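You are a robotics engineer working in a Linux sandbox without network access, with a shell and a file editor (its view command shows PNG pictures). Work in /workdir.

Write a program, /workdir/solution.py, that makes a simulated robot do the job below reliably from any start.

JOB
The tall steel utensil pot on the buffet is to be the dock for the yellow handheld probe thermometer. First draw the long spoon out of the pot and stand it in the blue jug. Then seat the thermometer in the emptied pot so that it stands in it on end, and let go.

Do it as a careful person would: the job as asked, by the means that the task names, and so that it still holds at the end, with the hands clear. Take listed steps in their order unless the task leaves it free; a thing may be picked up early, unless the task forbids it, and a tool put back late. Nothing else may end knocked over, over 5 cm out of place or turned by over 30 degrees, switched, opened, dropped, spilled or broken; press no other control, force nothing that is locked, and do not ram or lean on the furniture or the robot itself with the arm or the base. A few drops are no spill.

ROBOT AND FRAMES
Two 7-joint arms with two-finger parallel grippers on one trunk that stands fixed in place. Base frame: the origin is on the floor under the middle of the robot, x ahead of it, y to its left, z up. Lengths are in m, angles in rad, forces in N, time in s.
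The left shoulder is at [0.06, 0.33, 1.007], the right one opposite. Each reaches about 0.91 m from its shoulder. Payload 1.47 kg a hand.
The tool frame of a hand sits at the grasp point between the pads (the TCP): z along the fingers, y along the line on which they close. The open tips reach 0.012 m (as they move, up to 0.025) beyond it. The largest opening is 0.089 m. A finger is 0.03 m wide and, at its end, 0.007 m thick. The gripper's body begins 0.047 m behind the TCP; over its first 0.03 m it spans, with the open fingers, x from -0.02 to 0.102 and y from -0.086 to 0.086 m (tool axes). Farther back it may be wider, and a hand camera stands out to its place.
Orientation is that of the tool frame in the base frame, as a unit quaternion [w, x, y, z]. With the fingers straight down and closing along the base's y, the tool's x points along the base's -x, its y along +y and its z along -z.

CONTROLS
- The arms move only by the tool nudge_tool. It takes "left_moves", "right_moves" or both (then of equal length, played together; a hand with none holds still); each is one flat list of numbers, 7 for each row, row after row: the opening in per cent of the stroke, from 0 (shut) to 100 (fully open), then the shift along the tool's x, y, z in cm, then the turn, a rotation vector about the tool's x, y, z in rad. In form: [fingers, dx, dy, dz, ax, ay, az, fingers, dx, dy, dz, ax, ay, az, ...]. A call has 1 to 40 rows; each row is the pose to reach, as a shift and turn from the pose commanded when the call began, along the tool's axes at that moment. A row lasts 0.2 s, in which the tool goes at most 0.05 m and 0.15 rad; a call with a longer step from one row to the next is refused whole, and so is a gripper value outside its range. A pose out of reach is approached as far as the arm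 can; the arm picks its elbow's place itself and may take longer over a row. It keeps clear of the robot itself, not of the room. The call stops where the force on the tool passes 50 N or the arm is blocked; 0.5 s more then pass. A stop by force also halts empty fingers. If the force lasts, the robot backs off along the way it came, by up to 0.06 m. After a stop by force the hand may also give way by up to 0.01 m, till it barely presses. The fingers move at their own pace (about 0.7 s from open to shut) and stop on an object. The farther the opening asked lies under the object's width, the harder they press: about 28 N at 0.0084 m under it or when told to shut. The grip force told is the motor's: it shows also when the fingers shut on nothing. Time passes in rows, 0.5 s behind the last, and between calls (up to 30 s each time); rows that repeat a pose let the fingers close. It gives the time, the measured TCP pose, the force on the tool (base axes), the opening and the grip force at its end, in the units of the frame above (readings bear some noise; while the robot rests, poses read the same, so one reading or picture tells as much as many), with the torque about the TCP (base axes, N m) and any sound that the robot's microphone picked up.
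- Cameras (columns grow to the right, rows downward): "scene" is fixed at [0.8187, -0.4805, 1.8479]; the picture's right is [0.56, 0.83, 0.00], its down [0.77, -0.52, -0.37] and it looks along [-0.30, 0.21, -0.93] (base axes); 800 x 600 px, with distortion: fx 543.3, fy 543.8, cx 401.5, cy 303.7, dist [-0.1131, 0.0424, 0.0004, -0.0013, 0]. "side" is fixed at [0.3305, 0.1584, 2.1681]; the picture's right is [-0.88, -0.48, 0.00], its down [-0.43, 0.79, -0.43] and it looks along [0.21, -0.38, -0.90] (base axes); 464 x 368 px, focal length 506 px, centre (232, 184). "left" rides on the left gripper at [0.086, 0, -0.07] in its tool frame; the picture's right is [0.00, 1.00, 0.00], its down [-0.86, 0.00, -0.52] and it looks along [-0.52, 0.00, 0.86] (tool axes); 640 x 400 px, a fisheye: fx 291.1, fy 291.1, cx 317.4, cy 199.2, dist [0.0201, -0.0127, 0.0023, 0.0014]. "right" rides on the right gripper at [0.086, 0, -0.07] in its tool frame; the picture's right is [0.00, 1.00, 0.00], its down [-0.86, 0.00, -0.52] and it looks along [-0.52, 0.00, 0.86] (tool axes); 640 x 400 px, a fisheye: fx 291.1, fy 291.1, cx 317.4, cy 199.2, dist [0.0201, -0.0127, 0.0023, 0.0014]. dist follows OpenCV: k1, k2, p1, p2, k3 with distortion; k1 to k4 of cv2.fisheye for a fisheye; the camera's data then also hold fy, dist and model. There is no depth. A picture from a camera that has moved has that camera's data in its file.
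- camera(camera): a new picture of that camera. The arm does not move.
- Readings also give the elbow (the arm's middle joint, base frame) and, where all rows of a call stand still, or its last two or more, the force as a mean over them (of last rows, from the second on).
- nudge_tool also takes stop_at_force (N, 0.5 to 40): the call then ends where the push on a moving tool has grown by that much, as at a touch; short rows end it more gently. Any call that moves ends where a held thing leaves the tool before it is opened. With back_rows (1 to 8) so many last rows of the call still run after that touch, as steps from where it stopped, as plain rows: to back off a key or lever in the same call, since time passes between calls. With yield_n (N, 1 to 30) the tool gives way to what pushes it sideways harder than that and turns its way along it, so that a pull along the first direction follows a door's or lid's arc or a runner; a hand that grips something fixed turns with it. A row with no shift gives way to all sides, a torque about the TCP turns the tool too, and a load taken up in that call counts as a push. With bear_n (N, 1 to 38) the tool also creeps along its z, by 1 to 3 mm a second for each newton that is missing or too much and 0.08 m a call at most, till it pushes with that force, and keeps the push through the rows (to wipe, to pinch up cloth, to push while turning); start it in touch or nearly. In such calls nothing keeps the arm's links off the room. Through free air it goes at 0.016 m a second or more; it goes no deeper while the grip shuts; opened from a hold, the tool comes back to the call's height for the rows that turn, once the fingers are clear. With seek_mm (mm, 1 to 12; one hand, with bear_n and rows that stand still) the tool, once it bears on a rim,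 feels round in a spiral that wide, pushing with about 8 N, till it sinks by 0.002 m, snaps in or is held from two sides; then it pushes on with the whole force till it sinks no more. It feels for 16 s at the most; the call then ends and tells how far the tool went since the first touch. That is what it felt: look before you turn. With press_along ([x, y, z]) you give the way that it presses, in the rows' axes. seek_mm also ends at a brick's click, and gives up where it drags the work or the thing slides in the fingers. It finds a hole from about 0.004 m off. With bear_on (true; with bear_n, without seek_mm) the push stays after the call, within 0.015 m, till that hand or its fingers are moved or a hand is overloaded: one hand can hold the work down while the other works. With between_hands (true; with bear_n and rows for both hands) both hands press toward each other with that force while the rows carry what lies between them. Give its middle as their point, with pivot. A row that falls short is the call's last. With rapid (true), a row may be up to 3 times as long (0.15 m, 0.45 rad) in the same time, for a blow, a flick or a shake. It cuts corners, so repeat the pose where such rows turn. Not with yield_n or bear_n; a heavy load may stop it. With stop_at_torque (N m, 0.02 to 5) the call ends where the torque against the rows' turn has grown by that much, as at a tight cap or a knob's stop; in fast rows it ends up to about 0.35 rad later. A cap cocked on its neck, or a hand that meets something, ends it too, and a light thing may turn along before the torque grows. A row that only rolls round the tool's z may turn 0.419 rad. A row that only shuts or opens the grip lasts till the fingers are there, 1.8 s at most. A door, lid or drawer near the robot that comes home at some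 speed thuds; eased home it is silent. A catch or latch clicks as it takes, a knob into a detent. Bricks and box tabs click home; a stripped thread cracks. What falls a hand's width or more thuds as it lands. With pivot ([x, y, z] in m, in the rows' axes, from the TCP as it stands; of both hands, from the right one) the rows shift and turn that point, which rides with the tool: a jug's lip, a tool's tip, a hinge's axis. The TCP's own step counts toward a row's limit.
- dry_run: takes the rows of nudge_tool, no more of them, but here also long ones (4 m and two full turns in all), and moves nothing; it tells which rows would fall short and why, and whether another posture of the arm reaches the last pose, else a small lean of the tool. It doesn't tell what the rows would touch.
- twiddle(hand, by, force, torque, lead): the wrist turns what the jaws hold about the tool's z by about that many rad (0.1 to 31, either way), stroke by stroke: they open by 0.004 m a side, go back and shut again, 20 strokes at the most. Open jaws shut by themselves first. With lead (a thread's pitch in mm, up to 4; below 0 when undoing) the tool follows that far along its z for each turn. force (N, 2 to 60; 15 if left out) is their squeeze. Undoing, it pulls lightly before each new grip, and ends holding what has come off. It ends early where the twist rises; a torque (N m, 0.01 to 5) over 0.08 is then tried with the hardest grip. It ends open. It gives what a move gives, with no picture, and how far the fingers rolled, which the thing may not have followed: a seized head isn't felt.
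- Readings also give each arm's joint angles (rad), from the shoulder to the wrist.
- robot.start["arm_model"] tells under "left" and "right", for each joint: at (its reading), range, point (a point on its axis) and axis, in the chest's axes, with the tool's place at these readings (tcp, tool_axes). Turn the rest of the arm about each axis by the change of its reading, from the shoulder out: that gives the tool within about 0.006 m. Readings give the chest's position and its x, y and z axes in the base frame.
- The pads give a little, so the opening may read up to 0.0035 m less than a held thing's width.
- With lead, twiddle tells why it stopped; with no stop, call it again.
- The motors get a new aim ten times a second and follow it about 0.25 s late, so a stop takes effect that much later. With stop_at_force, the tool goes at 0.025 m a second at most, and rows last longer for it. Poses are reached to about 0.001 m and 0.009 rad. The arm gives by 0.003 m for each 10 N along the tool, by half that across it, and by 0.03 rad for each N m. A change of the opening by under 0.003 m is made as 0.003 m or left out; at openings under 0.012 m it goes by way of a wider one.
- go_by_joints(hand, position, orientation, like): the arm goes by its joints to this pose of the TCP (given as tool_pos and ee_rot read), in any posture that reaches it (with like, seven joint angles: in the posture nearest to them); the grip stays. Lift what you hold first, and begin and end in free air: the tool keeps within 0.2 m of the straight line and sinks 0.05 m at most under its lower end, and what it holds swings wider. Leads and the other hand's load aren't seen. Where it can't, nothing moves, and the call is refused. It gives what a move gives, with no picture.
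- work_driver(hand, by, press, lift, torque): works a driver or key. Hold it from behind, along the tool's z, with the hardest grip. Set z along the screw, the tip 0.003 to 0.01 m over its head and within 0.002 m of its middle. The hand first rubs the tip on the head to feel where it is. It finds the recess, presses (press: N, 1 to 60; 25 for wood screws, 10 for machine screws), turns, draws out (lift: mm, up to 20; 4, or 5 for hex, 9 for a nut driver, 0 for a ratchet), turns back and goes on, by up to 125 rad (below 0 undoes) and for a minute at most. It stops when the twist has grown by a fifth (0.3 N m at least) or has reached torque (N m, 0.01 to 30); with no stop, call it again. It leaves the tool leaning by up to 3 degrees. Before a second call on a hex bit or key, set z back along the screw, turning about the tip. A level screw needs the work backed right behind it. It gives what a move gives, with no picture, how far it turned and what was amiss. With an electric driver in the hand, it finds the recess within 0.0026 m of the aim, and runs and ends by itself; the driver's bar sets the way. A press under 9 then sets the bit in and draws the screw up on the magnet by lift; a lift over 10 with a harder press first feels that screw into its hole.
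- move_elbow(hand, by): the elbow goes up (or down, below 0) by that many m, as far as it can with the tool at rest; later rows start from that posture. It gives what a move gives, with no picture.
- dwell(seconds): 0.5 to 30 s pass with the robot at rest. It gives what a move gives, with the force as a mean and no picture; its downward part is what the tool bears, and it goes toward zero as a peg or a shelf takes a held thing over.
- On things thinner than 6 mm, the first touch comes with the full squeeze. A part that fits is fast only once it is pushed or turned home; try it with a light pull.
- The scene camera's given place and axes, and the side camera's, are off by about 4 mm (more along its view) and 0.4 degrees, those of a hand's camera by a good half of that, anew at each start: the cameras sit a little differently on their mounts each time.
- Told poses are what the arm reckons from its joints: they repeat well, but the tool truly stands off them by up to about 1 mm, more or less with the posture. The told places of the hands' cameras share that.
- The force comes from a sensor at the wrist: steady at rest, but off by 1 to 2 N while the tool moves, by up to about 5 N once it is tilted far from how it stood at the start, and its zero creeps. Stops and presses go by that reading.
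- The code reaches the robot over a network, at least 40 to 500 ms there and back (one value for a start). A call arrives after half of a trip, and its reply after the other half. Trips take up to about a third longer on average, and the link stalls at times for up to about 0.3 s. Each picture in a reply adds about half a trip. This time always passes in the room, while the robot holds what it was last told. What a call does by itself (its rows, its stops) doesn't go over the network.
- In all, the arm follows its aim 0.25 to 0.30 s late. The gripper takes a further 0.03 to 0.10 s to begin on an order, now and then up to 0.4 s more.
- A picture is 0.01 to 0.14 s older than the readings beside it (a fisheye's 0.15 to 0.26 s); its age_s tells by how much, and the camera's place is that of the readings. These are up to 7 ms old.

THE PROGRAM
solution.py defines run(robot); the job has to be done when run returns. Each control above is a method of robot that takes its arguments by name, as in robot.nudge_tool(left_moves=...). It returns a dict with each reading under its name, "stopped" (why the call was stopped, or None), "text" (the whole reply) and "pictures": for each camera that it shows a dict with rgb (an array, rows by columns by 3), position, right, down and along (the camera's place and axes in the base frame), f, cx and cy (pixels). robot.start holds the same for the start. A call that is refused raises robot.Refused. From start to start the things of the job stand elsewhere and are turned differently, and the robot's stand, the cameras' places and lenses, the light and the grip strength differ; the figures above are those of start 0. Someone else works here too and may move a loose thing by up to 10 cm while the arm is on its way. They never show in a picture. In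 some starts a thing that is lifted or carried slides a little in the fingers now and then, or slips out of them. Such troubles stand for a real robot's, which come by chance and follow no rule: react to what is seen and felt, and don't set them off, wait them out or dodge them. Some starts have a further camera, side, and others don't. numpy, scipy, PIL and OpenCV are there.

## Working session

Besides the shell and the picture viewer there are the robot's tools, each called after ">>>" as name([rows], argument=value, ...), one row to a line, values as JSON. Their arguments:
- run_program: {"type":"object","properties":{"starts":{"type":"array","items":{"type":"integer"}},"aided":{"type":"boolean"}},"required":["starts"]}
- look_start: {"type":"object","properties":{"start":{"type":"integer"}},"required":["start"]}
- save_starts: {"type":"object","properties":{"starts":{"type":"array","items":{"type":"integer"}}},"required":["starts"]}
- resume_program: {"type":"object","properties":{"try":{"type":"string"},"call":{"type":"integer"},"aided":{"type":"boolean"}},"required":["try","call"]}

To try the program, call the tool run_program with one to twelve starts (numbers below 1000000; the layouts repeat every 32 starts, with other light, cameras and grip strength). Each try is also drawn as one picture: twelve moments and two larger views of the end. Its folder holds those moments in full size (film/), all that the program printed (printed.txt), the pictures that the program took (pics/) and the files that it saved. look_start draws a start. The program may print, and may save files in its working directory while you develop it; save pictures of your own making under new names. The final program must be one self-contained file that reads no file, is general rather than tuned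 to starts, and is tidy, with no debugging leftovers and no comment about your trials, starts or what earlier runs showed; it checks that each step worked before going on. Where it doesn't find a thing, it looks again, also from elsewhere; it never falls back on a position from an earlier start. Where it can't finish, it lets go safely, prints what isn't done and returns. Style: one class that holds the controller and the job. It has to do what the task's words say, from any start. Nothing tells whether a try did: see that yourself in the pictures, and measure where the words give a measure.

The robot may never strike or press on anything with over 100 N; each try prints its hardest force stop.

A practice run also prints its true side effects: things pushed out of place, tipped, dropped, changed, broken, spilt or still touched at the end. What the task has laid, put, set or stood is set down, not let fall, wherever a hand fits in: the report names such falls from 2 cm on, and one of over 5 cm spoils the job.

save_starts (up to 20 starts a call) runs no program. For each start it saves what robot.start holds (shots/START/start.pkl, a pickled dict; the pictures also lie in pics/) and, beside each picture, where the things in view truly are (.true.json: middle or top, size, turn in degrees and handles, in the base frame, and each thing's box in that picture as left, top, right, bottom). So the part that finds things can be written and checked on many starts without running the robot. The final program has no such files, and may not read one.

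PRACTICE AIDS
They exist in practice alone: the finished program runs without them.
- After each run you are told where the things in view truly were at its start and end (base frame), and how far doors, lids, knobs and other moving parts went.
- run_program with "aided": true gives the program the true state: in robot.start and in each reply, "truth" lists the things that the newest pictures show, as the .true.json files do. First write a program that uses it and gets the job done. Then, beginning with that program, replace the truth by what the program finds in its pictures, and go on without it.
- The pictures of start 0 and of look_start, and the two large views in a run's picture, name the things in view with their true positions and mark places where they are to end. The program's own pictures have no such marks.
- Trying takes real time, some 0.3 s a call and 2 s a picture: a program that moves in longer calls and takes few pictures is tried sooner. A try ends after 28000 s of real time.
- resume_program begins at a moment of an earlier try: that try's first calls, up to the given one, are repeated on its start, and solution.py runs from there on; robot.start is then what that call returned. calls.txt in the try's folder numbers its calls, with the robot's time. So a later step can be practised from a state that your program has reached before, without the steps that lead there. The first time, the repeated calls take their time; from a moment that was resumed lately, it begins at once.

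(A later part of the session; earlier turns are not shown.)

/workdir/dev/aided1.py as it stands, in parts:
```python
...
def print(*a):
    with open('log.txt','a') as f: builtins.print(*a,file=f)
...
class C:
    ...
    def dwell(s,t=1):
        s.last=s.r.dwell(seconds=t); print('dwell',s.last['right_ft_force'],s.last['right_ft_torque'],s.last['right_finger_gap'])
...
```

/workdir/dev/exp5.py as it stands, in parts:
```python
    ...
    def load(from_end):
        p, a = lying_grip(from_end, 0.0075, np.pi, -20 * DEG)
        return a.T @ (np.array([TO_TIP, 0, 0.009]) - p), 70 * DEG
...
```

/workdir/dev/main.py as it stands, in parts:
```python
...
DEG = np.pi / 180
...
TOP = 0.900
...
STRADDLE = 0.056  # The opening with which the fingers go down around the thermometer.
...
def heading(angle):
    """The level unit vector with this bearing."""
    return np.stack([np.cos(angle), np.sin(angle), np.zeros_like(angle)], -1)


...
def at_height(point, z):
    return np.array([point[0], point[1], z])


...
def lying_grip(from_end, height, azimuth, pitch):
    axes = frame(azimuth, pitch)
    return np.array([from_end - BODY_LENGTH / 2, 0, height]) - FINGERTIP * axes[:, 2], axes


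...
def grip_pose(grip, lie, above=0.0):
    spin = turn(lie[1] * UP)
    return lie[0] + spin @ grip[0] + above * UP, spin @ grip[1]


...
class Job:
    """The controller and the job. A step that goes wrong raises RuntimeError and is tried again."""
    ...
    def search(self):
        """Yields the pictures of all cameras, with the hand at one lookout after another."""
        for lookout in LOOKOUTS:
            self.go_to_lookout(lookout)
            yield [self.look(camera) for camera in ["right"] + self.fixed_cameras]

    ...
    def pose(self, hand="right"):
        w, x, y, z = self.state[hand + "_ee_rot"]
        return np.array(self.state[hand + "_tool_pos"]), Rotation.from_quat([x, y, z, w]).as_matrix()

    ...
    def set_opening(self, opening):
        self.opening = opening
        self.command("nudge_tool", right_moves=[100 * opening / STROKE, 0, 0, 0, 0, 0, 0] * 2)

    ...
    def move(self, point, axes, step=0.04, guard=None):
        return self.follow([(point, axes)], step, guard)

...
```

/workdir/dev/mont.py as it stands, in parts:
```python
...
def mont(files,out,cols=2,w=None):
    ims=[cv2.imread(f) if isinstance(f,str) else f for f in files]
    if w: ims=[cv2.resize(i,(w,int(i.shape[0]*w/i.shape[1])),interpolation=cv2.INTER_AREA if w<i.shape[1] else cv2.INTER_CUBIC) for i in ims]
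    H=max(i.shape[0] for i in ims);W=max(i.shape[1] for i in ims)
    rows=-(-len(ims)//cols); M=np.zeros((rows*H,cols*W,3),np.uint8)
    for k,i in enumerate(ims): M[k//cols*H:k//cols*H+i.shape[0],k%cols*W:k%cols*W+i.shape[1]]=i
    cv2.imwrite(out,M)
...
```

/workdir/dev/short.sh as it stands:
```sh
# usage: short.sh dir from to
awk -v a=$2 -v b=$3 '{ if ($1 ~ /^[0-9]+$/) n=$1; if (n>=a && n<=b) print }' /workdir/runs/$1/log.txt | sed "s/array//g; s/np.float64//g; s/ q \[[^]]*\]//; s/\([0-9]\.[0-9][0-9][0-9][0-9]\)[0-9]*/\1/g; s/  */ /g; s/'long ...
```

```bash
cd /workdir && sh dev/short.sh 020_start18 262 440 150 | grep -v "^> \|camera s\|find_lying" | sed 's/(S, [^)]*), //; s/ F \[[^]]*\]//' | awk '!/find_rims/ || /pot/' | cut -c1-130 | awk 'NR>28' | grep -v "find_rims \['pot'\] \[\]" | tail -130
```

```text
300 nudge 4 t 466.9 [0.4535, -0.4512, 0.9382] gap 0.05 0.0 
301 nudge t 468.5 [0.4536, -0.4514, 0.9382] gap 0.018 19.7 
< roomier_lie [] (([ 0.4548, -0.4528, 0.9 ]), (2.1552))
302 nudge t 470.6 [0.4538, -0.4505, 0.9639] gap 0.018 19.7 
303 nudge t 474.0 [0.4544, -0.4507, 1.1881] gap 0.018 19.9 
< take_thermometer [] False
304 nudge t 479.6 [0.6411, -0.3138, 1.32] gap 0.018 20.2 
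306 camera right [(T, [0.632, -0.318, 1.266], -161.0, 90)]
307 nudge t 483.6 [0.4543, -0.2613, 1.3134] gap 0.018 20.2 
309 camera right [(T, [0.442, -0.265, 1.263], -170.0, 90)]
< find_rims ['pot'] [(0.35, ([ 0.7872, -0.2606])), (0.35, ([ 0.473 , -0.0621]))]
< find_rims ['pot'] [(0.74, ([ 0.786 , -0.2546])), (0.45, ([0.214, 0.196]))]
< find_rims ['pot'] [(0.61, ([ 0.793 , -0.2505])), (0.34, ([ 0.4573, -0.0318]))]
312 nudge t 490.0 [0.6355, -0.3134, 1.3205] gap 0.018 19.4 
314 camera right [(T, [0.627, -0.319, 1.267], -160.0, 90)]
315 nudge t 496.4 [0.4367, -0.4666, 1.3155] gap 0.018 19.9 
317 camera right [(T, [0.424, -0.463, 1.263], 160.0, 90)]
< find_rims ['pot'] [(0.48, ([ 0.7867, -0.2626])), (0.35, ([ 0.4643, -0.0743]))]
< find_rims ['pot'] [(0.74, ([ 0.786 , -0.2545])), (0.47, ([0.2139, 0.1961]))]
< find_rims ['pot'] [(0.61, ([ 0.7931, -0.2504])), (0.42, ([ 0.4591, -0.0299]))]
320 nudge t 503.6 [0.6362, -0.3157, 1.3196] gap 0.018 19.7 
322 camera right [(T, [0.627, -0.32, 1.267], -161.0, 90)]
323 nudge t 509.4 [0.3865, -0.1008, 1.3168] gap 0.018 19.9 
325 camera right [(T, [0.377, -0.109, 1.265], -145.0, 90)]
< find_rims ['pot'] [(0.42, ([ 0.7916, -0.2564])), (0.35, ([0.6294, 0.1774]))]
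< find_rims ['pot'] [(0.74, ([ 0.7859, -0.2546])), (0.44, ([0.2142, 0.196 ]))]
< find_rims ['pot'] [(0.61, ([ 0.7929, -0.2505])), (0.32, ([0.7003, 0.2158]))]
328 nudge t 516.5 [0.6407, -0.3108, 1.3201] gap 0.018 20.2 
330 camera right [(T, [0.632, -0.316, 1.267], -160.0, 90)]
331 nudge t 522.1 [0.3422, -0.6118, 1.3176] gap 0.018 19.7 
333 camera right [(T, [0.332, -0.604, 1.266], 135.0, 90)]
< find_rims ['pot'] [(0.44, ([ 0.7888, -0.2621])), (0.26, ([ 0.5183, -0.6893]))]
< find_rims ['pot'] [(0.74, ([ 0.7859, -0.2546])), (0.43, ([0.2139, 0.1962]))]
< find_rims ['pot'] [(0.61, ([ 0.7929, -0.2504])), (0.43, ([ 0.4589, -0.0301]))]
336 nudge t 529.9 [0.6368, -0.3152, 1.3201] gap 0.018 19.9 
338 camera right [(T, [0.626, -0.32, 1.267], -161.0, 90)]
TROUBLE dock_thermometer the pot was not found
339 nudge t 537.9 [0.454, -0.4512, 1.1878] gap 0.018 19.9 
340 nudge t 539.2 [0.4533, -0.4518, 1.118] gap 0.018 19.9 
341 nudge 2 t 548.0 [0.454, -0.4513, 1.0382] gap 0.018 20.1 
342 nudge 2 t 556.6 [0.4544, -0.4517, 0.9645] gap 0.018 19.8 STOP stopped in row 39 (right hand): the force on the tool changed by
343 nudge 2 t 557.9 [0.454, -0.4514, 0.9644] gap 0.018 19.6 STOP stopped in row 3 (right hand): the force on the tool changed by a
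344 nudge t 559.5 [0.454, -0.4515, 0.9644] gap 0.0462 0.1 
345 nudge t 561.2 [0.4664, -0.4719, 1.0303] gap 0.0462 0.1 
346 nudge t 562.4 [0.4665, -0.4717, 1.03] gap 0.0462 0.0 
347 nudge t 564.5 [0.4669, -0.4725, 1.2149] gap 0.0462 0.1 
348 nudge t 566.0 [0.4667, -0.4726, 1.215] gap 0.0887 0.0 
349 go_by t 568.0 [0.454, -0.2607, 1.3002] gap 0.0887 0.0 
351 camera right [(T, [0.425, -0.411, 0.916], 124.0, 90)]
354 go_by t 572.1 [0.4672, -0.3426, 1.2355] gap 0.0887 0.0 
356 camera right [(T, [0.425, -0.411, 0.916], 124.0, 90)]
357 go_by t 575.6 [0.3888, -0.5701, 1.2346] gap 0.0887 0.1 
359 camera right [(T, [0.425, -0.411, 0.916], 124.0, 90)]
360 go_by t 579.3 [0.4277, -0.4565, 1.2347] gap 0.0887 0.1 
362 camera right [(T, [0.425, -0.411, 0.916], 124.0, 90)]
< survey_thermometer [] ((([ 0.4564, -0.4615, 0.9 ]), 2.1641), 'room', (0.0), (0.302))
363 go_by t 583.3 [0.4421, -0.4727, 1.2341] gap 0.0887 0.1 
364 nudge t 585.2 [0.4711, -0.4828, 1.0709] gap 0.0561 0.1 
366 camera right [(T, [0.425, -0.411, 0.916], 124.0, 90)]
367 nudge 4 t 592.4 [0.4644, -0.4729, 0.9704] gap 0.0561 0.0 
369 camera right [(T, [0.425, -0.411, 0.916], 124.0, 90)]
< still_lies [] True
370 nudge 4 t 596.4 [0.4647, -0.4733, 0.9299] gap 0.0561 0.1 
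371 nudge t 597.7 [0.4646, -0.4732, 0.93] gap 0.0279 0.1 
372 nudge t 599.3 [0.4646, -0.4733, 0.93] gap 0.05 0.0 
373 nudge 4 t 601.2 [0.4493, -0.4507, 0.9388] gap 0.05 0.1 
374 nudge t 602.7 [0.4494, -0.451, 0.9388] gap 0.018 19.8 
< roomier_lie [] (([ 0.4503, -0.4525, 0.9 ]), (2.1665))
375 nudge t 604.8 [0.4493, -0.4506, 0.9639] gap 0.018 20.2 
376 nudge t 608.2 [0.4475, -0.4502, 1.1878] gap 0.018 19.9 
< take_thermometer [] False
377 nudge t 613.8 [0.6422, -0.3147, 1.3196] gap 0.018 20.0 
379 camera right [(T, [0.635, -0.319, 1.268], -161.0, 90)]
380 nudge t 617.8 [0.4532, -0.2616, 1.3155] gap 0.018 20.1 
382 camera right [(T, [0.444, -0.264, 1.265], -170.0, 90)]
< find_rims ['pot'] [(0.34, ([ 0.7872, -0.2603])), (0.33, ([ 0.4726, -0.0613]))]
< find_rims ['pot'] [(0.73, ([ 0.786 , -0.2546])), (0.45, ([0.2141, 0.196 ]))]
< find_rims ['pot'] [(0.61, ([ 0.7928, -0.2504])), (0.34, ([ 0.4571, -0.0314]))]
385 nudge t 623.5 [0.636, -0.3129, 1.32] gap 0.018 20.1 
387 camera right [(T, [0.628, -0.317, 1.267], -161.0, 90)]
388 nudge t 629.1 [0.4358, -0.4669, 1.3155] gap 0.018 19.7 
390 camera right [(T, [0.423, -0.463, 1.262], 160.0, 90)]
< find_rims ['pot'] [(0.48, ([ 0.7873, -0.2621])), (0.35, ([ 0.4634, -0.0754]))]
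< find_rims ['pot'] [(0.74, ([ 0.786 , -0.2545])), (0.46, ([0.2142, 0.1961]))]
< find_rims ['pot'] [(0.6, ([ 0.7932, -0.2504])), (0.43, ([ 0.4592, -0.0299]))]
393 nudge t 636.4 [0.6354, -0.3146, 1.3204] gap 0.018 19.4 
395 camera right [(T, [0.62, -0.322, 1.264], -161.0, 90)]
396 nudge t 642.0 [0.3871, -0.1015, 1.3157] gap 0.018 19.7 
398 camera right [(T, [0.372, -0.113, 1.261], -145.0, 90)]
< find_rims ['pot'] [(0.4, ([ 0.7917, -0.2575])), (0.37, ([0.6289, 0.1776]))]
< find_rims ['pot'] [(0.74, ([ 0.7861, -0.2546])), (0.44, ([0.2142, 0.1961]))]
< find_rims ['pot'] [(0.6, ([ 0.7928, -0.2505])), (0.32, ([0.7004, 0.2161]))]
401 nudge t 649.5 [0.6413, -0.3119, 1.3195] gap 0.018 19.6 
403 camera right [(T, [0.624, -0.319, 1.265], -161.0, 90)]
404 nudge t 655.1 [0.3433, -0.6137, 1.3176] gap 0.018 20.0 
406 camera right [(T, [0.328, -0.6, 1.263], 135.0, 90)]
< find_rims ['pot'] [(0.42, ([ 0.7886, -0.2623])), (0.28, ([ 0.5176, -0.6891]))]
< find_rims ['pot'] [(0.74, ([ 0.7859, -0.2546])), (0.44, ([0.214 , 0.1961]))]
< find_rims ['pot'] [(0.61, ([ 0.7929, -0.2505])), (0.42, ([ 0.4587, -0.0298]))]
409 nudge t 662.4 [0.6386, -0.3156, 1.3189] gap 0.018 20.3 
411 camera right [(T, [0.616, -0.325, 1.264], -161.0, 90)]
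< find_rims ['pot'] [(0.46, ([ 0.7924, -0.2598]))]
< locate ['pot'] (([ 0.7919, -0.2609, 1.06 ]), (0.3384))
412 nudge t 667.1 [0.7699, -0.2673, 1.2613] gap 0.018 19.9 
413 nudge 4 t 674.3 [0.7884, -0.2612, 1.105] gap 0.018 19.9 
415 camera right [(T, [0.768, -0.27, 1.066], -161.0, 90)]
< over_vessel [] True
416 nudge t 677.7 [0.7997, -0.2575, 1.1066] gap 0.018 19.7 
417 nudge 2 t 679.0 [0.7999, -0.2573, 1.1065] gap 0.018 19.7 STOP stopped in row 3 (right hand): the force on the tool changed by 
418 nudge 2 t 680.2 [0.7997, -0.2573, 1.1069] gap 0.018 19.9 STOP stopped in row 2 (right hand): the force on the tool changed by 
419 nudge t 681.8 [0.7997, -0.2573, 1.107] gap 0.0462 0.0 
420 nudge t 683.6 [0.7387, -0.2785, 1.134] gap 0.0462 0.0 
421 nudge t 684.9 [0.7389, -0.2792, 1.2147] gap 0.0459 0.1 
422 nudge t 686.5 [0.7389, -0.2791, 1.2152] gap 0.0887 0.0 
423 go_by t 689.6 [0.6411, -0.3142, 1.2705] gap 0.0887 0.0 
425 camera right [(T, [0.778, -0.267, 1.067], -160.0, 90)]
< find_rims ['pot'] [(0.58, ([ 0.7904, -0.2608]))]
< locate ['pot'] (([ 0.7919, -0.2609, 1.06 ]), (0.3384))
426 nudge t 692.8 [0.7358, -0.2496, 1.1931] gap 0.0887 0.1 
428 camera right [(T, [0.778, -0.267, 1.067], -160.0, 90)]
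< find_rims ['pot'] [(0.64, ([ 0.7913, -0.2606]))]
429 nudge t 695.5 [0.7444, -0.2765, 1.1956] gap 0.0887 0.1 
431 camera right [(T, [0.778, -0.267, 1.067], -160.0, 90)]
< find_rims ['pot'] [(0.71, ([ 0.7921, -0.2608]))]
432 nudge t 698.4 [0.7548, -0.3064, 1.1926] gap 0.0887 0.1 
434 camera right [(T, [0.778, -0.267, 1.067], -160.0, 90)]
< find_rims ['pot'] [(0.64, ([ 0.7924, -0.2615]))]
< thermometer_stands [] True
435 nudge t 701.4 [0.7549, -0.3069, 1.214] gap 0.0887 0.0 
436 go_by t 703.5 [0.4531, -0.2601, 1.3002] gap 0.0887 0.1 
```

```bash
cd /workdir && sh dev/short.sh 020_start17 40 90 170 | grep -v "^> \|camera si" | sed 's/, (T, [^)]*)//; s/ F \[[^]]*\]//' | cut -c1-150
```

```text
41 camera right [(S, [0.843, -0.294, 1.02], 84.0, 9)]
< find_rims ['pot'] [(0.65, ([ 0.8396, -0.3316]))]
42 nudge t 57.0 [0.7865, -0.3236, 1.1541] gap 0.0451 0.1 
43 nudge 4 t 61.0 [0.8405, -0.287, 1.1088] gap 0.0451 0.2 
44 nudge t 62.5 [0.8402, -0.2871, 1.109] gap 0.0027 25.2 
45 nudge t 63.7 [0.8411, -0.2863, 1.1229] gap 0.0027 24.9 
46 nudge t 67.4 [0.8234, -0.3415, 1.2911] gap 0.0027 24.9 
47 nudge t 70.0 [0.7359, -0.3416, 1.3739] gap 0.0027 25.0 
48 nudge t 70.9 [0.7347, -0.3413, 1.3739] gap 0.0027 24.6 
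49 move_ t 73.6 [0.7344, -0.3411, 1.3742] gap 0.0027 24.9 
51 camera right [(S, [0.741, -0.335, 1.281], 35.0, 0)]
52 camera scene [(S, [0.741, -0.335, 1.281], 35.0, 0)]
< find_rims ['jug'] []
< find_rims ['jug'] []
< find_rims ['jug'] [(0.9, ([ 0.4631, -0.262 ]))]
54 nudge t 77.7 [0.7302, -0.3426, 1.3743] gap 0.0027 25.2 
56 camera right [(S, [0.736, -0.336, 1.281], 35.0, 0)]
< find_rims ['jug'] []
57 nudge t 80.5 [0.728, -0.3432, 1.3758] gap 0.0027 24.8 
59 camera right [(S, [0.733, -0.338, 1.282], 35.0, 1)]
60 camera scene [(S, [0.733, -0.338, 1.282], 35.0, 1)]
< find_rims ['jug'] []
< find_rims ['jug'] []
< find_rims ['jug'] [(0.9, ([ 0.4632, -0.262 ]))]
62 nudge t 84.7 [0.7236, -0.345, 1.3757] gap 0.0027 24.6 
64 camera right [(S, [0.728, -0.339, 1.282], 35.0, 1)]
< find_rims ['jug'] []
65 nudge t 87.3 [0.7211, -0.3422, 1.377] gap 0.0027 25.3 
67 camera right [(S, [0.725, -0.338, 1.283], 35.0, 2)]
68 camera scene [(S, [0.725, -0.338, 1.283], 35.0, 2)]
< find_rims ['jug'] []
< find_rims ['jug'] []
< find_rims ['jug'] [(0.9, ([ 0.4632, -0.2621]))]
70 nudge t 91.7 [0.7176, -0.3427, 1.377] gap 0.0027 24.8 
72 camera right [(S, [0.721, -0.338, 1.283], 36.0, 2)]
< find_rims ['jug'] []
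73 nudge t 94.4 [0.7152, -0.3453, 1.3779] gap 0.0027 24.7 
75 camera right [(S, [0.718, -0.341, 1.284], 35.0, 2)]
76 camera scene [(S, [0.718, -0.341, 1.284], 35.0, 2)]
< find_rims ['jug'] []
< find_rims ['jug'] []
< find_rims ['jug'] [(0.89, ([ 0.4632, -0.262 ]))]
78 nudge t 98.7 [0.712, -0.3459, 1.3779] gap 0.0027 24.8 
80 camera right [(S, [0.714, -0.342, 1.283], 36.0, 3)]
< find_rims ['jug'] []
TROUBLE move_spoon the jug was not found
81 nudge t 101.5 [0.7121, -0.3438, 1.3769] gap 0.0027 24.5 
82 nudge t 102.7 [0.7361, -0.3266, 1.3484] gap 0.0027 24.7 
83 nudge 2 t 104.9 [0.7409, -0.3249, 1.3414] gap 0.0027 24.9 
84 REFUSED nudge_tool row 1 steps farther than a row can; nothing moved
85 nudge t 106.8 [0.7078, -0.3261, 1.3726] gap 0.0027 24.6 
86 nudge t 107.8 [0.7078, -0.3257, 1.3727] gap 0.0027 24.5 
88 camera right [(S, [0.71, -0.328, 1.278], 38.0, 6)]
89 camera scene [(S, [0.71, -0.328, 1.277], 38.0, 6)]
< find_rims ['jug'] []
< find_rims ['jug'] []
< find_rims ['jug'] [(0.9, ([ 0.4632, -0.262 ]))]
```

```bash
cd /workdir && awk '$1>=36 && $1<=58 && $1 ~ /^[0-9]+$/' runs/020_start17/log.txt | grep -v camera | cut -c1-220; sed -n 44,50p runs/020_start17/calls.txt | cut -c1-400; python - <<'EOF'
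import pickle
s=pickle.load(open('shots/0/start.pkl','rb'))
for j in s['arm_model']['right']['joints'] if 'joints' in s['arm_model']['right'] else [s['arm_model']['right']]: print(j)
print(s['arm_model']['right'].keys())
print(s.keys())
EOF
```

```text
38    go_by  t 52.3 [0.7872, -0.324, 1.2054] q [-0.26, 0.41, 0.18, 1.23, 0.7, 0.85, -1.16] F [0.4, 0.3, -1.1] gap 0.0888 0.0 elb 1.2561  
39    nudge  t 53.5 [0.7863, -0.3237, 1.1549] q [-0.27, 0.39, 0.21, 1.38, 0.78, 0.74, -1.28] F [0.8, 0.6, -0.8] gap 0.0888 0.0 elb 1.2579  
42    nudge  t 57.0 [0.7865, -0.3236, 1.1541] q [-0.27, 0.39, 0.2, 1.38, 0.78, 0.74, -1.27] F [0.9, 0.6, -1.1] gap 0.0451 0.1 elb 1.2579  
43    nudge 4 t 61.0 [0.8405, -0.287, 1.1088] q [-0.18, 0.61, 0.2, 1.18, 0.71, 0.67, -1.22] F [0.9, 0.5, -1.4] gap 0.0451 0.2 elb 1.2171  
44    nudge  t 62.5 [0.8402, -0.2871, 1.109] q [-0.18, 0.61, 0.21, 1.18, 0.71, 0.67, -1.22] F [1.0, 0.6, -0.2] gap 0.0027 25.2 elb 1.2181  
45    nudge  t 63.7 [0.8411, -0.2863, 1.1229] q [-0.17, 0.61, 0.19, 1.15, 0.69, 0.7, -1.18] F [0.4, 0.7, -1.5] gap 0.0027 24.9 elb 1.2179  
46    nudge  t 67.4 [0.8234, -0.3415, 1.2911] q [-0.33, 0.93, 0.93, 0.3, -0.14, 1.14, -0.67] F [1.1, 0.8, -1.5] gap 0.0027 24.9 elb 1.1579  
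47    nudge  t 70.0 [0.7359, -0.3416, 1.3739] q [-0.18, 0.88, 0.78, -0.07, -0.09, 1.46, -0.6] F [0.8, 0.4, -1.8] gap 0.0027 25.0 elb 1.1651  
48    nudge  t 70.9 [0.7347, -0.3413, 1.3739] q [-0.18, 0.87, 0.78, -0.06, -0.09, 1.47, -0.59] F [1.0, 0.6, -1.6] gap 0.0027 24.6 elb 1.166  
49    move_  t 73.6 [0.7344, -0.3411, 1.3742] q [-0.21, 0.76, 2.66, -0.06, -1.96, 1.48, -0.58] F [0.9, 0.7, -1.5] gap 0.0027 24.9 elb 1.252  
54    nudge  t 77.7 [0.7302, -0.3426, 1.3743] q [-0.22, 0.75, 2.66, -0.06, -1.95, 1.5, -0.58] F [1.0, 0.4, -1.1] gap 0.0027 25.2 elb 1.2529  
57    nudge  t 80.5 [0.728, -0.3432, 1.3758] q [-0.22, 0.75, 2.65, -0.06, -1.95, 1.51, -0.57] F [0.9, 0.6, -1.4] gap 0.0027 24.8 elb 1.253  
44 62.5 s nudge_tool
45 63.7 s nudge_tool
46 67.4 s nudge_tool
47 70.0 s nudge_tool
48 70.9 s nudge_tool
49 73.6 s move_elbow
50 74.8 s dwell
{'at': [1.22033, -0.80163, -0.39602, 1.83626, -0.31713, 2.04622, -2.35323], 'range': [[-3.05433, 3.05433], [-2.02458, 2.05949], [-3.05433, 3.05433], [-0.05236, 3.15905], [-3.05433, 3.05433], [-1.65806, 3.10669], [-3.05433, 3.05433]], 'point': [[0.06, -0.33, 0.0], [0.06, -0.33, 0.0], [-0.0123, -0.5277, 0.2038], [0.0183, -0.503, 0.2386], [0.2264, -0.3279, 0.4607], [0.2264, -0.3279, 0.4607], [0.28, -0.274, 0.3637]], 'axis': [[0.0, 0.0, 1.0], [-0.9392, 0.3433, 0.0], [-0.2467, -0.6748, 0.6955], [-0.7744, 0.5687, 0.2772], [0.6269, 0.6308, 0.4573], [-0.7092, 0.705, -0.0001], [-0.0002, -0.0004, -1.0]], 'slides': [False, False, False, False, False, False, False], 'tcp': [0.2799, -0.2741, 0.2139], 'tool_axes': [[-1.0, -0.0001, 0.0002], [-0.0001, 1.0, -0.0004], [-0.0002, -0.0004, -1.0]]}
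dict_keys(['at', 'range', 'point', 'axis', 'slides', 'tcp', 'tool_axes'])
dict_keys(['stopped', 'text', 'time_s', 'left_tool_pos', 'left_ee_rot', 'left_ft_force', 'left_ft_torque', 'left_finger_gap', 'left_grasp_force', 'left_joint angles', 'left_elbow', 'right_tool_pos', 'right_ee_rot', 'right_ft_force', 'right_ft_torque', 'right_finger_gap', 'right_grasp_force', 'right_joint angles', 'right_elbow', 'chest position', 'chest axes', 'pictures', 'arm_model'])
```

```bash
cd /workdir && ls runs/020_start18/pics | head -5; ls runs/020_start18/pics | wc -l; ls dev; grep -l "slipped" runs/*/log.txt; grep -c "slipped" runs/*/log.txt | grep -v ":0"
```

```text
000_left.json
000_left.png
000_right.json
000_right.png
000_scene.json
288
a.png
aided1.py
b.png
base.py
brief.sh
build.sh
cam.py
cands.pkl
data.py
dbg.py
exp1.py
exp2.py
exp3.py
exp4.py
exp5.py
m1.png
m2.png
m3.png
m4.png
main.py
main_feel.py
mk.sh
mont.py
sets.pkl
sets.py
short.sh
summ.py
t2.py
t3.py
t4.py
t5.py
t_f.py
t_g.py
t_h.py
t_hand.py
t_held.py
t_in.py
t_map.py
t_rim.py
t_sp.py
t_sp2.py
t_st.py
t_th.py
t_v.py
vis.py
wrap.py
runs/006_start0/log.txt
runs/007_start17/log.txt
runs/015_start3/log.txt
runs/020_start18/log.txt
runs/006_start0/log.txt:4
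runs/007_start17/log.txt:1
runs/015_start3/log.txt:2
runs/020_start18/log.txt:5
```

```bash
cd /workdir && ls runs/020_start18/pics | grep png | tr '\n' ' ' | cut -c1-3000; ls runs/020_start18/film; cat dev/mont.py; cat dev/mk.sh; sed -n 1,60p dev/exp5.py
```

```text
000_left.png 000_right.png 000_scene.png 000_side.png 006_right.png 007_scene.png 008_side.png 011_right.png 015_right.png 018_right.png 022_right.png 027_right.png 028_scene.png 029_side.png 033_right.png 036_right.png 040_right.png 043_right.png 048_right.png 060_right.png 061_scene.png 062_side.png 065_right.png 071_right.png 083_right.png 087_right.png 090_right.png 094_right.png 099_right.png 102_right.png 106_right.png 109_right.png 114_right.png 115_scene.png 116_side.png 119_right.png 122_right.png 126_right.png 131_right.png 134_right.png 146_right.png 147_scene.png 148_side.png 151_right.png 154_right.png 158_right.png 162_right.png 166_right.png 178_right.png 179_scene.png 180_side.png 183_right.png 186_right.png 189_right.png 194_right.png 197_right.png 208_right.png 209_scene.png 210_side.png 213_right.png 216_right.png 219_right.png 224_right.png 227_right.png 239_right.png 240_scene.png 241_side.png 244_right.png 247_right.png 250_right.png 254_right.png 258_right.png 269_right.png 272_right.png 273_scene.png 274_side.png 277_right.png 280_right.png 281_scene.png 282_side.png 285_right.png 288_right.png 289_scene.png 290_side.png 293_right.png 296_right.png 297_scene.png 298_side.png 301_right.png 311_right.png 312_scene.png 313_side.png 316_right.png 319_right.png 322_right.png 326_right.png 330_right.png 340_right.png 344_right.png 345_scene.png 346_side.png 349_right.png 352_right.png 353_scene.png 354_side.png 357_right.png 360_right.png 361_scene.png 362_side.png 365_right.png 368_right.png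 369_scene.png 370_side.png 373_right.png 387_right.png 388_scene.png 389_side.png 392_right.png 395_right.png 398_right.png 402_right.png 405_right.png 416_right.png 419_right.png 420_scene.png 421_side.png 424_right.png 427_right.png 428_scene.png 429_side.png 432_right.png 435_right.png 436_scene.png 437_side.png 440_right.png 443_right.png 444_scene.png 445_side.png 448_right.png 452_right.png 462_right.png 466_right.png 469_right.png 472_right.png 
00_0s.png
01_32s.png
02_83s.png
03_122s.png
04_166s.png
05_251s.png
06_352s.png
07_484s.png
08_511s.png
09_570s.png
10_644s.png
11_704s.png
import cv2,sys,numpy as np
def mont(files,out,cols=2,w=None):
    ims=[cv2.imread(f) if isinstance(f,str) else f for f in files]
    if w: ims=[cv2.resize(i,(w,int(i.shape[0]*w/i.shape[1])),interpolation=cv2.INTER_AREA if w<i.shape[1] else cv2.INTER_CUBIC) for i in ims]
    H=max(i.shape[0] for i in ims);W=max(i.shape[1] for i in ims)
    rows=-(-len(ims)//cols); M=np.zeros((rows*H,cols*W,3),np.uint8)
    for k,i in enumerate(ims): M[k//cols*H:k//cols*H+i.shape[0],k%cols*W:k%cols*W+i.shape[1]]=i
    cv2.imwrite(out,M)
if __name__=='__main__': mont(sys.argv[4:],sys.argv[1],int(sys.argv[2]),int(sys.argv[3]) or None)
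cd /workdir/dev; cat main.py wrap.py > ../solution.py; echo "PLAN=$2" >> ../solution.py; cat $1 >> ../solution.py

def run(robot):
    job = Job(robot); job.opening = 0.0
    know = {}
    def see(cam='right'):
        robot.dwell(seconds=0.5)
        t = robot.camera(camera=cam)['truth']
        if isinstance(t, dict): t = t['things']
        for x in t: know[x['name']] = dict(x, top=list(x.get('top', x.get('centre', [0,0]))[:2]) + [0.904])
    def load(from_end):
        p, a = lying_grip(from_end, 0.0075, np.pi, -20 * DEG)
        return a.T @ (np.array([TO_TIP, 0, 0.009]) - p), 70 * DEG
    job.load = load(0.033)
    az = bearing(job.pose()[1][:, 1]) + np.pi / 2
    ahead = heading(az)
    see('scene'); see()
    def regrasp():
        job.load = None; job.set_opening(0.06); see()
        th = know['probe thermometer']
        mid = np.array(th['centre']); ln = np.pi / 2 - th['tilt'] * DEG
        if th['tilt'] > 95 or abs(wrap(th['yaw'] * DEG - az - np.pi)) > 0.7: raise SystemExit
        tip = mid - 0.11 * (np.sin(ln) * ahead + np.cos(ln) * UP)
        L = load(0.016 if ln > 20 * DEG else 0.033)
        job.load = L; pose = job.holding(tip, az, ln); job.load = None
        job.move(*pose, step=0.01)
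        job.set_opening(0.0)
        job.load = L
        job.move(pose[0] + 0.01 * UP, pose[1], step=0.005)
    for lean, rest, side, mode in PLAN:
      lean *= DEG
      for _ in range(4):
       try:
        if not job.load: regrasp()
        pot = np.array(know['utensil pot']['top'])
        foot = pot + (rest - 0.156 * np.tan(lean)) * ahead + side * heading(az + np.pi / 2)
        job.move(*job.holding(pot + 0.02 * UP, az, 3 * DEG), step=0.01)
        job.move(*job.holding(foot + 0.015 * UP, az, lean), step=0.004)
        job.touch_down(*job.holding(foot - 0.02 * UP, az, lean))
        f1 = np.array(robot.dwell(seconds=1)['right_mean force'])
        see(); th0 = know['probe thermometer']; p1 = know['utensil pot']
        job.load = None
        if mode == 'slow':
            for g in (0.033, 0.0365, 0.04): job.set_opening(g); job.command('dwell', seconds=0.5)
        job.set_opening(0.06)
        f2 = np.array(robot.dwell(seconds=2)['right_mean force'])
        see(); th = know['probe thermometer']
        def d(p): return np.round(1000 * np.array([(np.array(p) - pot) @ ahead, (np.array(p) - pot) @ heading(az + np.pi / 2)])).astype(int)
        job.release(); see()
        _log('R', mode, 'side', side, 'after', know['probe thermometer']['tilt'], 'lean', round(lean / DEG), 'rest', rest, 'F %.2f %.2f' % ((f1 - f2) @ ahead, (f1 - f2)[2]), 'held', d(th0['centre']), th0['tilt'], 'pot tilt', p1.get('tilt'), '-> ', d(th['centre']), th['tilt'], 'yaw', round(wrap(th['yaw'] * DEG - az - np.pi) / DEG), 'pot', d(know['utensil pot']['top']), know['utensil pot']['yaw'])
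        break
       except RuntimeError as e: _log('R', e); job.load = None
```

```bash
cd /workdir && python - <<'EOF'
import cv2,sys
sys.path.insert(0,'dev')
from mont import mont
P='runs/020_start18/pics/'
def crop(f,x,y,w=160,h=100):
    im=cv2.imread(P+f); return cv2.resize(im[y-h//2:y+h//2,x-w//2:x+w//2],(640,400),interpolation=cv2.INTER_CUBIC)
mont([P+'269_right.png',P+'448_right.png',P+'452_right.png',cv2.resize(cv2.imread(P+'297_scene.png')[:400,:640],(640,400))],'dev/a.png',2)
EOF
```

```text
(no output)
```

View /workdir/dev/a.png

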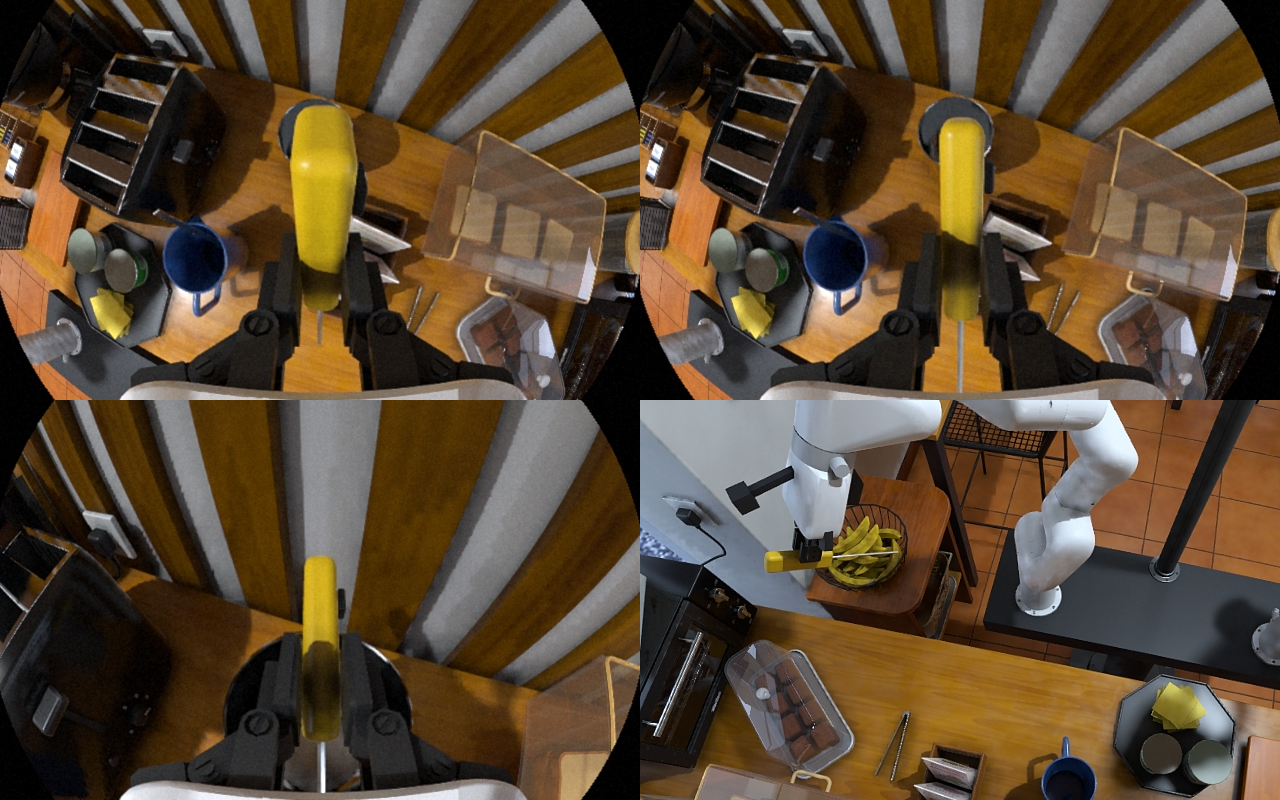

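```bash
cd /workdir && for r in 006_start0 007_start17 015_start3; do echo == $r; grep -B5 "slipped" runs/$r/log.txt | grep "nudge\|slipped" | sed "s/ q \[[^]]*\]//; s/  */ /g; s/ elb [0-9.]*//; s/(right hand): the held thing left the tool; the commanded pose is now the measured one/LEFT/" | cut -c1-170; done; sh dev/short.sh 020_start18 262 285 200 | grep "nudge\|camera r"| sed 's/(S, [^)]*), //'
```

```text
== 006_start0
82 nudge 4 t 115.2 [0.4802, -0.4721, 0.9295] F [-0.5, 0.1, -0.1] gap 0.0555 0.0 
83 nudge t 116.7 [0.4805, -0.4717, 0.9295] F [-0.1, 0.3, 0.0] gap 0.0318 18.7 
84 nudge t 117.7 [0.4804, -0.4717, 0.9295] F [-0.4, 0.3, 0.2] gap 0.0318 27.5 
85 nudge t 119.0 [0.4798, -0.4717, 0.9496] F [-0.2, 0.1, -0.8] gap 0.0318 27.4 
86 nudge t 121.0 [0.4803, -0.472, 1.0745] F [-0.2, 0.3, -0.3] gap 0.0 22.8 STOP stopped in row 8 LEFT [('SOUND', 'click, thud')]
TROUBLE dock_thermometer the held thing slipped out of the fingers
111 nudge 4 t 154.1 [0.4482, -0.4375, 0.9318] F [0.1, 0.2, 0.7] gap 0.0559 0.0 
112 nudge t 156.0 [0.448, -0.4378, 0.9318] F [0.4, 0.0, 0.6] gap 0.0318 28.0 
113 nudge t 161.7 [0.4159, -0.446, 0.9617] F [0.2, 0.6, 0.4] gap 0.0 22.3 STOP stopped in row 26 LEFT 
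TROUBLE dock_thermometer the held thing slipped out of the fingers
138 nudge 4 t 194.4 [0.4514, -0.4164, 0.9299] F [-0.1, 0.8, 0.8] gap 0.0559 0.1 
139 nudge t 196.2 [0.4514, -0.4165, 0.93] F [-0.2, 0.8, 0.8] gap 0.0318 17.1 
140 nudge t 197.3 [0.4514, -0.4165, 0.93] F [-0.3, 0.8, 0.8] gap 0.0318 27.6 
141 nudge t 198.5 [0.451, -0.4167, 0.9502] F [-0.2, 1.0, 0.0] gap 0.0318 27.4 
142 nudge t 200.0 [0.4516, -0.4167, 1.0217] F [-0.4, 0.9, 0.5] gap 0.0 22.6 STOP stopped in row 5 LEFT 
TROUBLE dock_thermometer the held thing slipped out of the fingers
167 nudge 4 t 231.9 [0.443, -0.4092, 0.9299] F [0.1, 0.9, 0.7] gap 0.0559 0.0 
168 nudge t 233.9 [0.4429, -0.4093, 0.93] F [0.2, 0.7, 0.7] gap 0.0318 16.6 
169 nudge t 235.0 [0.4429, -0.4093, 0.93] F [0.1, 0.7, 0.9] gap 0.0318 26.9 
170 nudge t 236.2 [0.4433, -0.4097, 0.9498] F [-0.3, 0.7, 0.6] gap 0.0318 0.0 
171 nudge t 236.8 [0.4433, -0.4097, 0.9537] F [-0.1, 0.9, 0.2] gap 0.0141 27.9 STOP stopped in row 1 LEFT 
TROUBLE dock_thermometer the held thing slipped out of the fingers
== 007_start17
82 nudge 4 t 130.7 [0.3724, -0.4461, 0.9298] F [0.3, 1.1, 0.9] gap 0.0556 0.1 
83 nudge t 132.5 [0.3726, -0.4461, 0.9301] F [0.4, 0.9, 0.9] gap 0.0319 18.9 
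84 nudge t 133.7 [0.3726, -0.4461, 0.9301] F [0.5, 1.0, 0.8] gap 0.0319 27.5 
85 nudge t 135.1 [0.3723, -0.4464, 0.9502] F [0.3, 1.1, -0.2] gap 0.0319 27.6 
86 nudge t 137.3 [0.3719, -0.4457, 1.0788] F [0.4, 0.9, 0.3] gap 0.0 22.5 STOP stopped in row 8 LEFT [('SOUND', 'click')]
TROUBLE dock_thermometer the held thing slipped out of the fingers
== 015_start3
R the held thing slipped out of the fingers
R the held thing slipped out of the fingers
262 nudge t 395.1 [0.3411, -0.6116, 1.316] F [0.4, 0.7, -0.3] gap 0.018 20.0 
264 camera right [(T, [0.325, -0.597, 1.259], 135.0, 90)]
267 nudge t 402.6 [0.6387, -0.3152, 1.3186] F [1.2, 0.4, -0.8] gap 0.018 19.4 
269 camera right [(T, [0.619, -0.324, 1.26], -161.0, 90)]
270 nudge t 409.9 [0.4651, -0.4648, 1.1881] F [0.3, -0.2, -0.9] gap 0.018 20.2 
271 nudge t 411.8 [0.4659, -0.4641, 1.1196] F [0.1, -0.1, -1.0] gap 0.018 20.1 
272 nudge 2 t 420.6 [0.4652, -0.4643, 1.0398] F [0.3, 0.1, -0.7] gap 0.018 20.3 
273 nudge 2 t 428.0 [0.4659, -0.4643, 0.9704] F [0.6, 0.0, -0.2] gap 0.0 16.4 STOP stopped in row 35 (right hand): the held thing left the tool; the commanded pose is now the measured one 
274 nudge t 430.3 [0.4654, -0.464, 1.2147] F [0.3, -0.1, -0.3] gap 0.0 16.5 
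275 nudge t 432.1 [0.4657, -0.4642, 1.2148] F [0.5, 0.0, -0.3] gap 0.0887 0.1 
278 camera right [(T, [0.43, -0.411, 0.916], 123.0, 90)]
283 camera right [(T, [0.43, -0.411, 0.916], 123.0, 90)]
```

```bash
cd /workdir && cat runs/020_start17/pics/060_right.json 2>/dev/null | head -c 700; ls runs/020_start17/pics | grep "right.json" | wc -l; grep -c "camera right" runs/020_start17/log.txt; ls runs/020_start17/pics | grep true | head -3; cat > dev/rel.py <<'EOF'
import sys,glob,json,re,ast,numpy as np
d='/workdir/runs/'+sys.argv[1]; name=sys.argv[2]
js=sorted(glob.glob(d+'/pics/*_right.json'),key=lambda f:int(f.split('/')[-1].split('_')[0]))[1:]
t=0;k=0;last=None
for l in open(d+'/log.txt'):
    m=re.search(r' t ([0-9.]+) ',l)
    if m: t=float(m.group(1)); gap=re.search(r'gap (\S+ \S+)',l).group(1)
    if 'camera right' in l:
        if k>=len(js): break
        c=json.load(open(js[k]));k+=1
        for x in ast.literal_eval(l[l.index('['):]):
            if name in x[0]:
                C=np.array([c['right'],c['down'],c['along']]); Ct=np.array([[0,1,0],[-.857,0,-.515],[-.515,0,.857]])
                A=C.T@Ct; p=np.array(c['position'])-A@[0.086,0,-0.07]
                r=A.T@(np.array(x[1])-p)
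                if np.linalg.norm(r)<0.13 and float(gap.split()[1])>5:
                    if last is None or np.linalg.norm(r-last)>float(sys.argv[3]): print(l.split()[0],t,np.round(r*1000,1),gap,'pitch',round(np.degrees(np.arcsin(A[2,0]))));last=r
                else: last=None
EOF
python dev/rel.py 020_start17 spoon 0.002 | head -40; python dev/rel.py 020_start18 thermo 0.0
```

```text
500
499
51 73.6 [-77.4  -2.4  52.6] 0.0027 24.9 pitch 61
96 114.7 [-79.2  -2.5  53.8] 0.0027 24.8 pitch 54
200 225.7 [-77.3  -2.5  58.9] 0.0027 25.4 pitch 53
203 228.4 [-79.   -2.1  60.7] 0.0027 25.3 pitch 53
303 326.0 [-80.   -2.   64.9] 0.0027 24.5 pitch 45
453 491.4 [-79.   -2.6  67.8] 0.0027 25.0 pitch 37
493 527.8 [-78.2  -2.   73.3] 0.0027 24.8 pitch 33
791 810.5 [-81.   -2.2  76.7] 0.0027 24.7 pitch 53
1071 1075.4 [-82.7  -1.9  77.8] 0.0027 25.1 pitch 46
1204 1200.6 [-83.5  -2.3  79.6] 0.0027 24.9 pitch 33
1317 1307.0 [-81.1  -2.3  82.6] 0.0027 24.7 pitch 27
1341 1332.1 [-78.1  -1.9  88.2] 0.0027 25.0 pitch 30
1450 1432.6 [-78.9  -2.5  92. ] 0.0027 25.1 pitch 37
1459 1444.2 [-83.7  -2.5  91.3] 0.0027 25.1 pitch 52
1554 1531.3 [-85.7  -2.6  93.5] 0.0027 24.2 pitch 41
1668 1638.2 [-84.3  -2.   96.9] 0.0027 25.3 pitch 32
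237 352.0 [-40.7   0.5  36.9] 0.018 20.0 pitch 38
240 356.0 [-43.8   0.7  37.2] 0.018 20.6 pitch 35
245 361.6 [-43.6  -0.   36.6] 0.018 19.7 pitch 38
248 367.2 [-45.3   0.5  36.3] 0.018 20.0 pitch 35
253 375.1 [-47.6   0.1  35.3] 0.018 19.9 pitch 38
256 381.6 [-47.9   0.2  35.7] 0.018 19.6 pitch 35
261 389.5 [-51.3  -0.4  33.7] 0.018 19.9 pitch 38
264 395.1 [-50.8  -0.2  34.7] 0.018 20.0 pitch 35
269 402.6 [-52.8   0.4  33.1] 0.018 19.4 pitch 38
306 479.6 [-40.6   0.1  35.9] 0.018 20.2 pitch 38
309 483.6 [-39.8   0.2  35.6] 0.018 20.2 pitch 35
314 490.0 [-40.3   0.4  35.6] 0.018 19.4 pitch 38
317 496.4 [-40.9  -0.3  35.4] 0.018 19.9 pitch 35
322 503.6 [-40.3  -0.1  34.9] 0.018 19.7 pitch 38
325 509.4 [-39.8   0.1  35.3] 0.018 19.9 pitch 35
330 516.5 [-40.2   0.2  35.3] 0.018 20.2 pitch 38
333 522.1 [-40.2  -0.2  35.5] 0.018 19.7 pitch 35
338 529.9 [-42.1  -0.1  34.6] 0.018 19.9 pitch 38
379 613.8 [-38.1   0.7  35.9] 0.018 20.0 pitch 38
382 617.8 [-37.2   0.2  36.1] 0.018 20.1 pitch 35
387 623.5 [-39.2  -0.4  35.6] 0.018 20.1 pitch 38
390 629.1 [-42.1  -0.5  36.1] 0.018 19.7 pitch 35
395 636.4 [-47.7   0.1  33.5] 0.018 19.4 pitch 38
398 642.0 [-47.4   0.1  33.8] 0.018 19.7 pitch 35
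403 649.5 [-48.6  -0.3  32.1] 0.018 19.6 pitch 38
406 655.1 [-47.8   0.1  32.8] 0.018 20.0 pitch 35
411 662.4 [-52.8  -0.2  28.3] 0.018 20.3 pitch 38
415 674.3 [-44.5   0.6  -4.4] 0.018 19.9 pitch 66
```

```bash
cd /workdir && cat > dev/inhand.py <<'EOF'
import sys,glob,json,re,ast,numpy as np
def holds(d,name='thermo'):
    js=sorted(glob.glob(d+'/pics/*_right.json'),key=lambda f:int(f.split('/')[-1].split('_')[0]))[1:]
    t=0;k=0;out=[];fin=None
    for l in open(d+'/log.txt'):
        m=re.search(r' t ([0-9.]+) ',l)
        if m and 'gap' in l: t=float(m.group(1)); gap=[float(v) for v in re.search(r'gap (\S+ \S+)',l).group(1).split()]
        if 'camera right' in l:
            if k>=len(js): break
            f=js[k];c=json.load(open(f));k+=1
            for x in ast.literal_eval(l[l.index('['):]):
                if name in x[0]:
                    fin=x
                    C=np.array([c['right'],c['down'],c['along']]); Ct=np.array([[0,1,0],[-.857,0,-.515],[-.515,0,.857]])
                    A=C.T@Ct; p=np.array(c['position'])-A@[0.086,0,-0.07]
                    r=A.T@(np.array(x[1])-p)
                    if np.linalg.norm(r)<0.13 and gap[1]>5: out.append((f,r,np.degrees(np.arcsin(A[2,0])),x,gap))
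    return out,fin
if __name__=='__main__':
  for run in sys.argv[1:]:
    for d in sorted(glob.glob('/workdir/runs/%s_start*'%run)):
        o,fin=holds(d)
        print(d.split('/')[-1],' | '.join('%s p%.0f tilt %s'%(np.round(r*1000).astype(int),pi,x[3]) for f,r,pi,x,g in o[-2:]),o[-1][4] if o else '','=>',fin[3])
EOF
python dev/inhand.py 017 019 020
```

```text
017_start11 [-73  -1  49] p38 tilt 58 | [-74  -2  49] p64 tilt 84 [0.032, 27.5] => 62
017_start12 [-78  -1  71] p38 tilt 67 | [-89  -1  71] p64 tilt 90 [0.032, 26.9] => 118
017_start14 [-75  -1  49] p38 tilt 58 | [-75  -1  50] p64 tilt 84 [0.032, 27.5] => 62
017_start15 [-72  -2  48] p38 tilt 58 | [-72  -1  48] p64 tilt 84 [0.0319, 27.7] => 82
017_start35 [-72  -3  48] p38 tilt 58 | [-72  -2  49] p64 tilt 84 [0.0321, 26.9] => 83
017_start38 [-70  -1  49] p37 tilt 58 | [-71  -2  48] p63 tilt 84 [0.0319, 25.4] => 63
017_start48 [-74  -3  50] p38 tilt 58 | [-74  -3  49] p64 tilt 84 [0.032, 27.3] => 83
019_start18   => 0
019_start19 [-71  -1  47] p38 tilt 58 | [-71  -1  48] p66 tilt 86 [0.032, 26.9] => 86
019_start32 [-70  -3  48] p38 tilt 58 | [-70  -2  48] p66 tilt 86 [0.032, 20.2] => 86
019_start43 [-72  -2  49] p38 tilt 59 | [-70  -2  50] p65 tilt 86 [0.0319, 19.7] => 86
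019_start44 [-72   0  48] p38 tilt 58 | [-72   0  48] p66 tilt 86 [0.0319, 22.6] => 86
019_start46 [-73  -2  52] p38 tilt 60 | [-72  -2  51] p66 tilt 88 [0.032, 25.2] => 88
019_start49 [-75  -1  50] p38 tilt 58 | [-74  -1  50] p66 tilt 86 [0.032, 27.5] => 84
019_start70 [-77  -2  50] p38 tilt 58 | [-80  -2  51] p66 tilt 86 [0.032, 27.5] => 85
020_start0 [-72  -2  56] p38 tilt 61 | [-80  -1  57] p66 tilt 88 [0.0318, 27.2] => 118
020_start17   => 0
020_start18 [-53   0  28] p38 tilt 90 | [-45   1  -4] p66 tilt 90 [0.018, 19.9] => 90
020_start33 [-70  -2  48] p38 tilt 58 | [-75  -1  49] p66 tilt 86 [0.032, 25.9] => 86
020_start40 [-71  -1  66] p38 tilt 66 | [-76   0  65] p66 tilt 93 [0.0319, 27.0] => 118
020_start47 [-71  -1  48] p38 tilt 58 | [-72  -1  48] p66 tilt 86 [0.032, 26.9] => 85
020_start50 [-71  -1  59] p38 tilt 64 | [-74  -2  60] p66 tilt 91 [0.032, 27.2] => 118
```

```bash
cd /workdir && cat > dev/exp6.py <<'EOF'

def run(robot):
    job = Job(robot); job.opening = STRADDLE
    know = {}
    def see(cam='right'):
        t = robot.camera(camera=cam)['truth']
        if isinstance(t, dict): t = t['things']
        for x in t: know[x['name']] = x
        return know['probe thermometer']
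    for from_end, height, pitch in PLAN:
        grip = lying_grip(from_end, height, np.pi, pitch * DEG)
        job.opening = STRADDLE
        job.move(at_height(job.pose()[0], 1.0), job.pose()[1])
        th = see(); yaw = th['yaw'] * DEG
        lie = at_height(np.array(th['centre']) - 0.06 * heading(yaw), TOP), yaw
        job.move(*grip_pose(grip, lie, 0.05)); job.move(*grip_pose(grip, lie), step=0.01)
        t0 = robot.dwell(seconds=1)
        job.set_opening(0)
        job.load = 1
        out = []
        try:
            for k in range(8):
                job.move(*grip_pose(grip, (np.array([0.38 + 0.02 * (k % 2), -0.48, TOP]), 1.44), 0.03 + 0.02 * (k % 2)), step=0.005)
                th = see(); p, a = job.pose(); r = a.T @ (np.array(th['centre']) - p)
                out.append('(%.0f %.0f t%s F%.0f)' % (1000 * r[0], 1000 * r[2], th['tilt'], job.state['right_grasp_force']))
            t1 = robot.dwell(seconds=1)
            out.append(str((np.array(t1['right_mean force']) - t0['right_mean force'], (np.array(t1['right_ft_torque']) - t0['right_ft_torque']) @ a[:, 1])))
            job.load = None
            job.move(at_height(p, 0.94), a, step=0.01, guard=4); job.set_opening(STRADDLE)
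        except RuntimeError as e: out.append('DROP')
        print(from_end, height, pitch, *out)
EOF
sh dev/mk.sh exp6.py "[(0.055,0.002,0)]*6"
```

```text
(no output)
```

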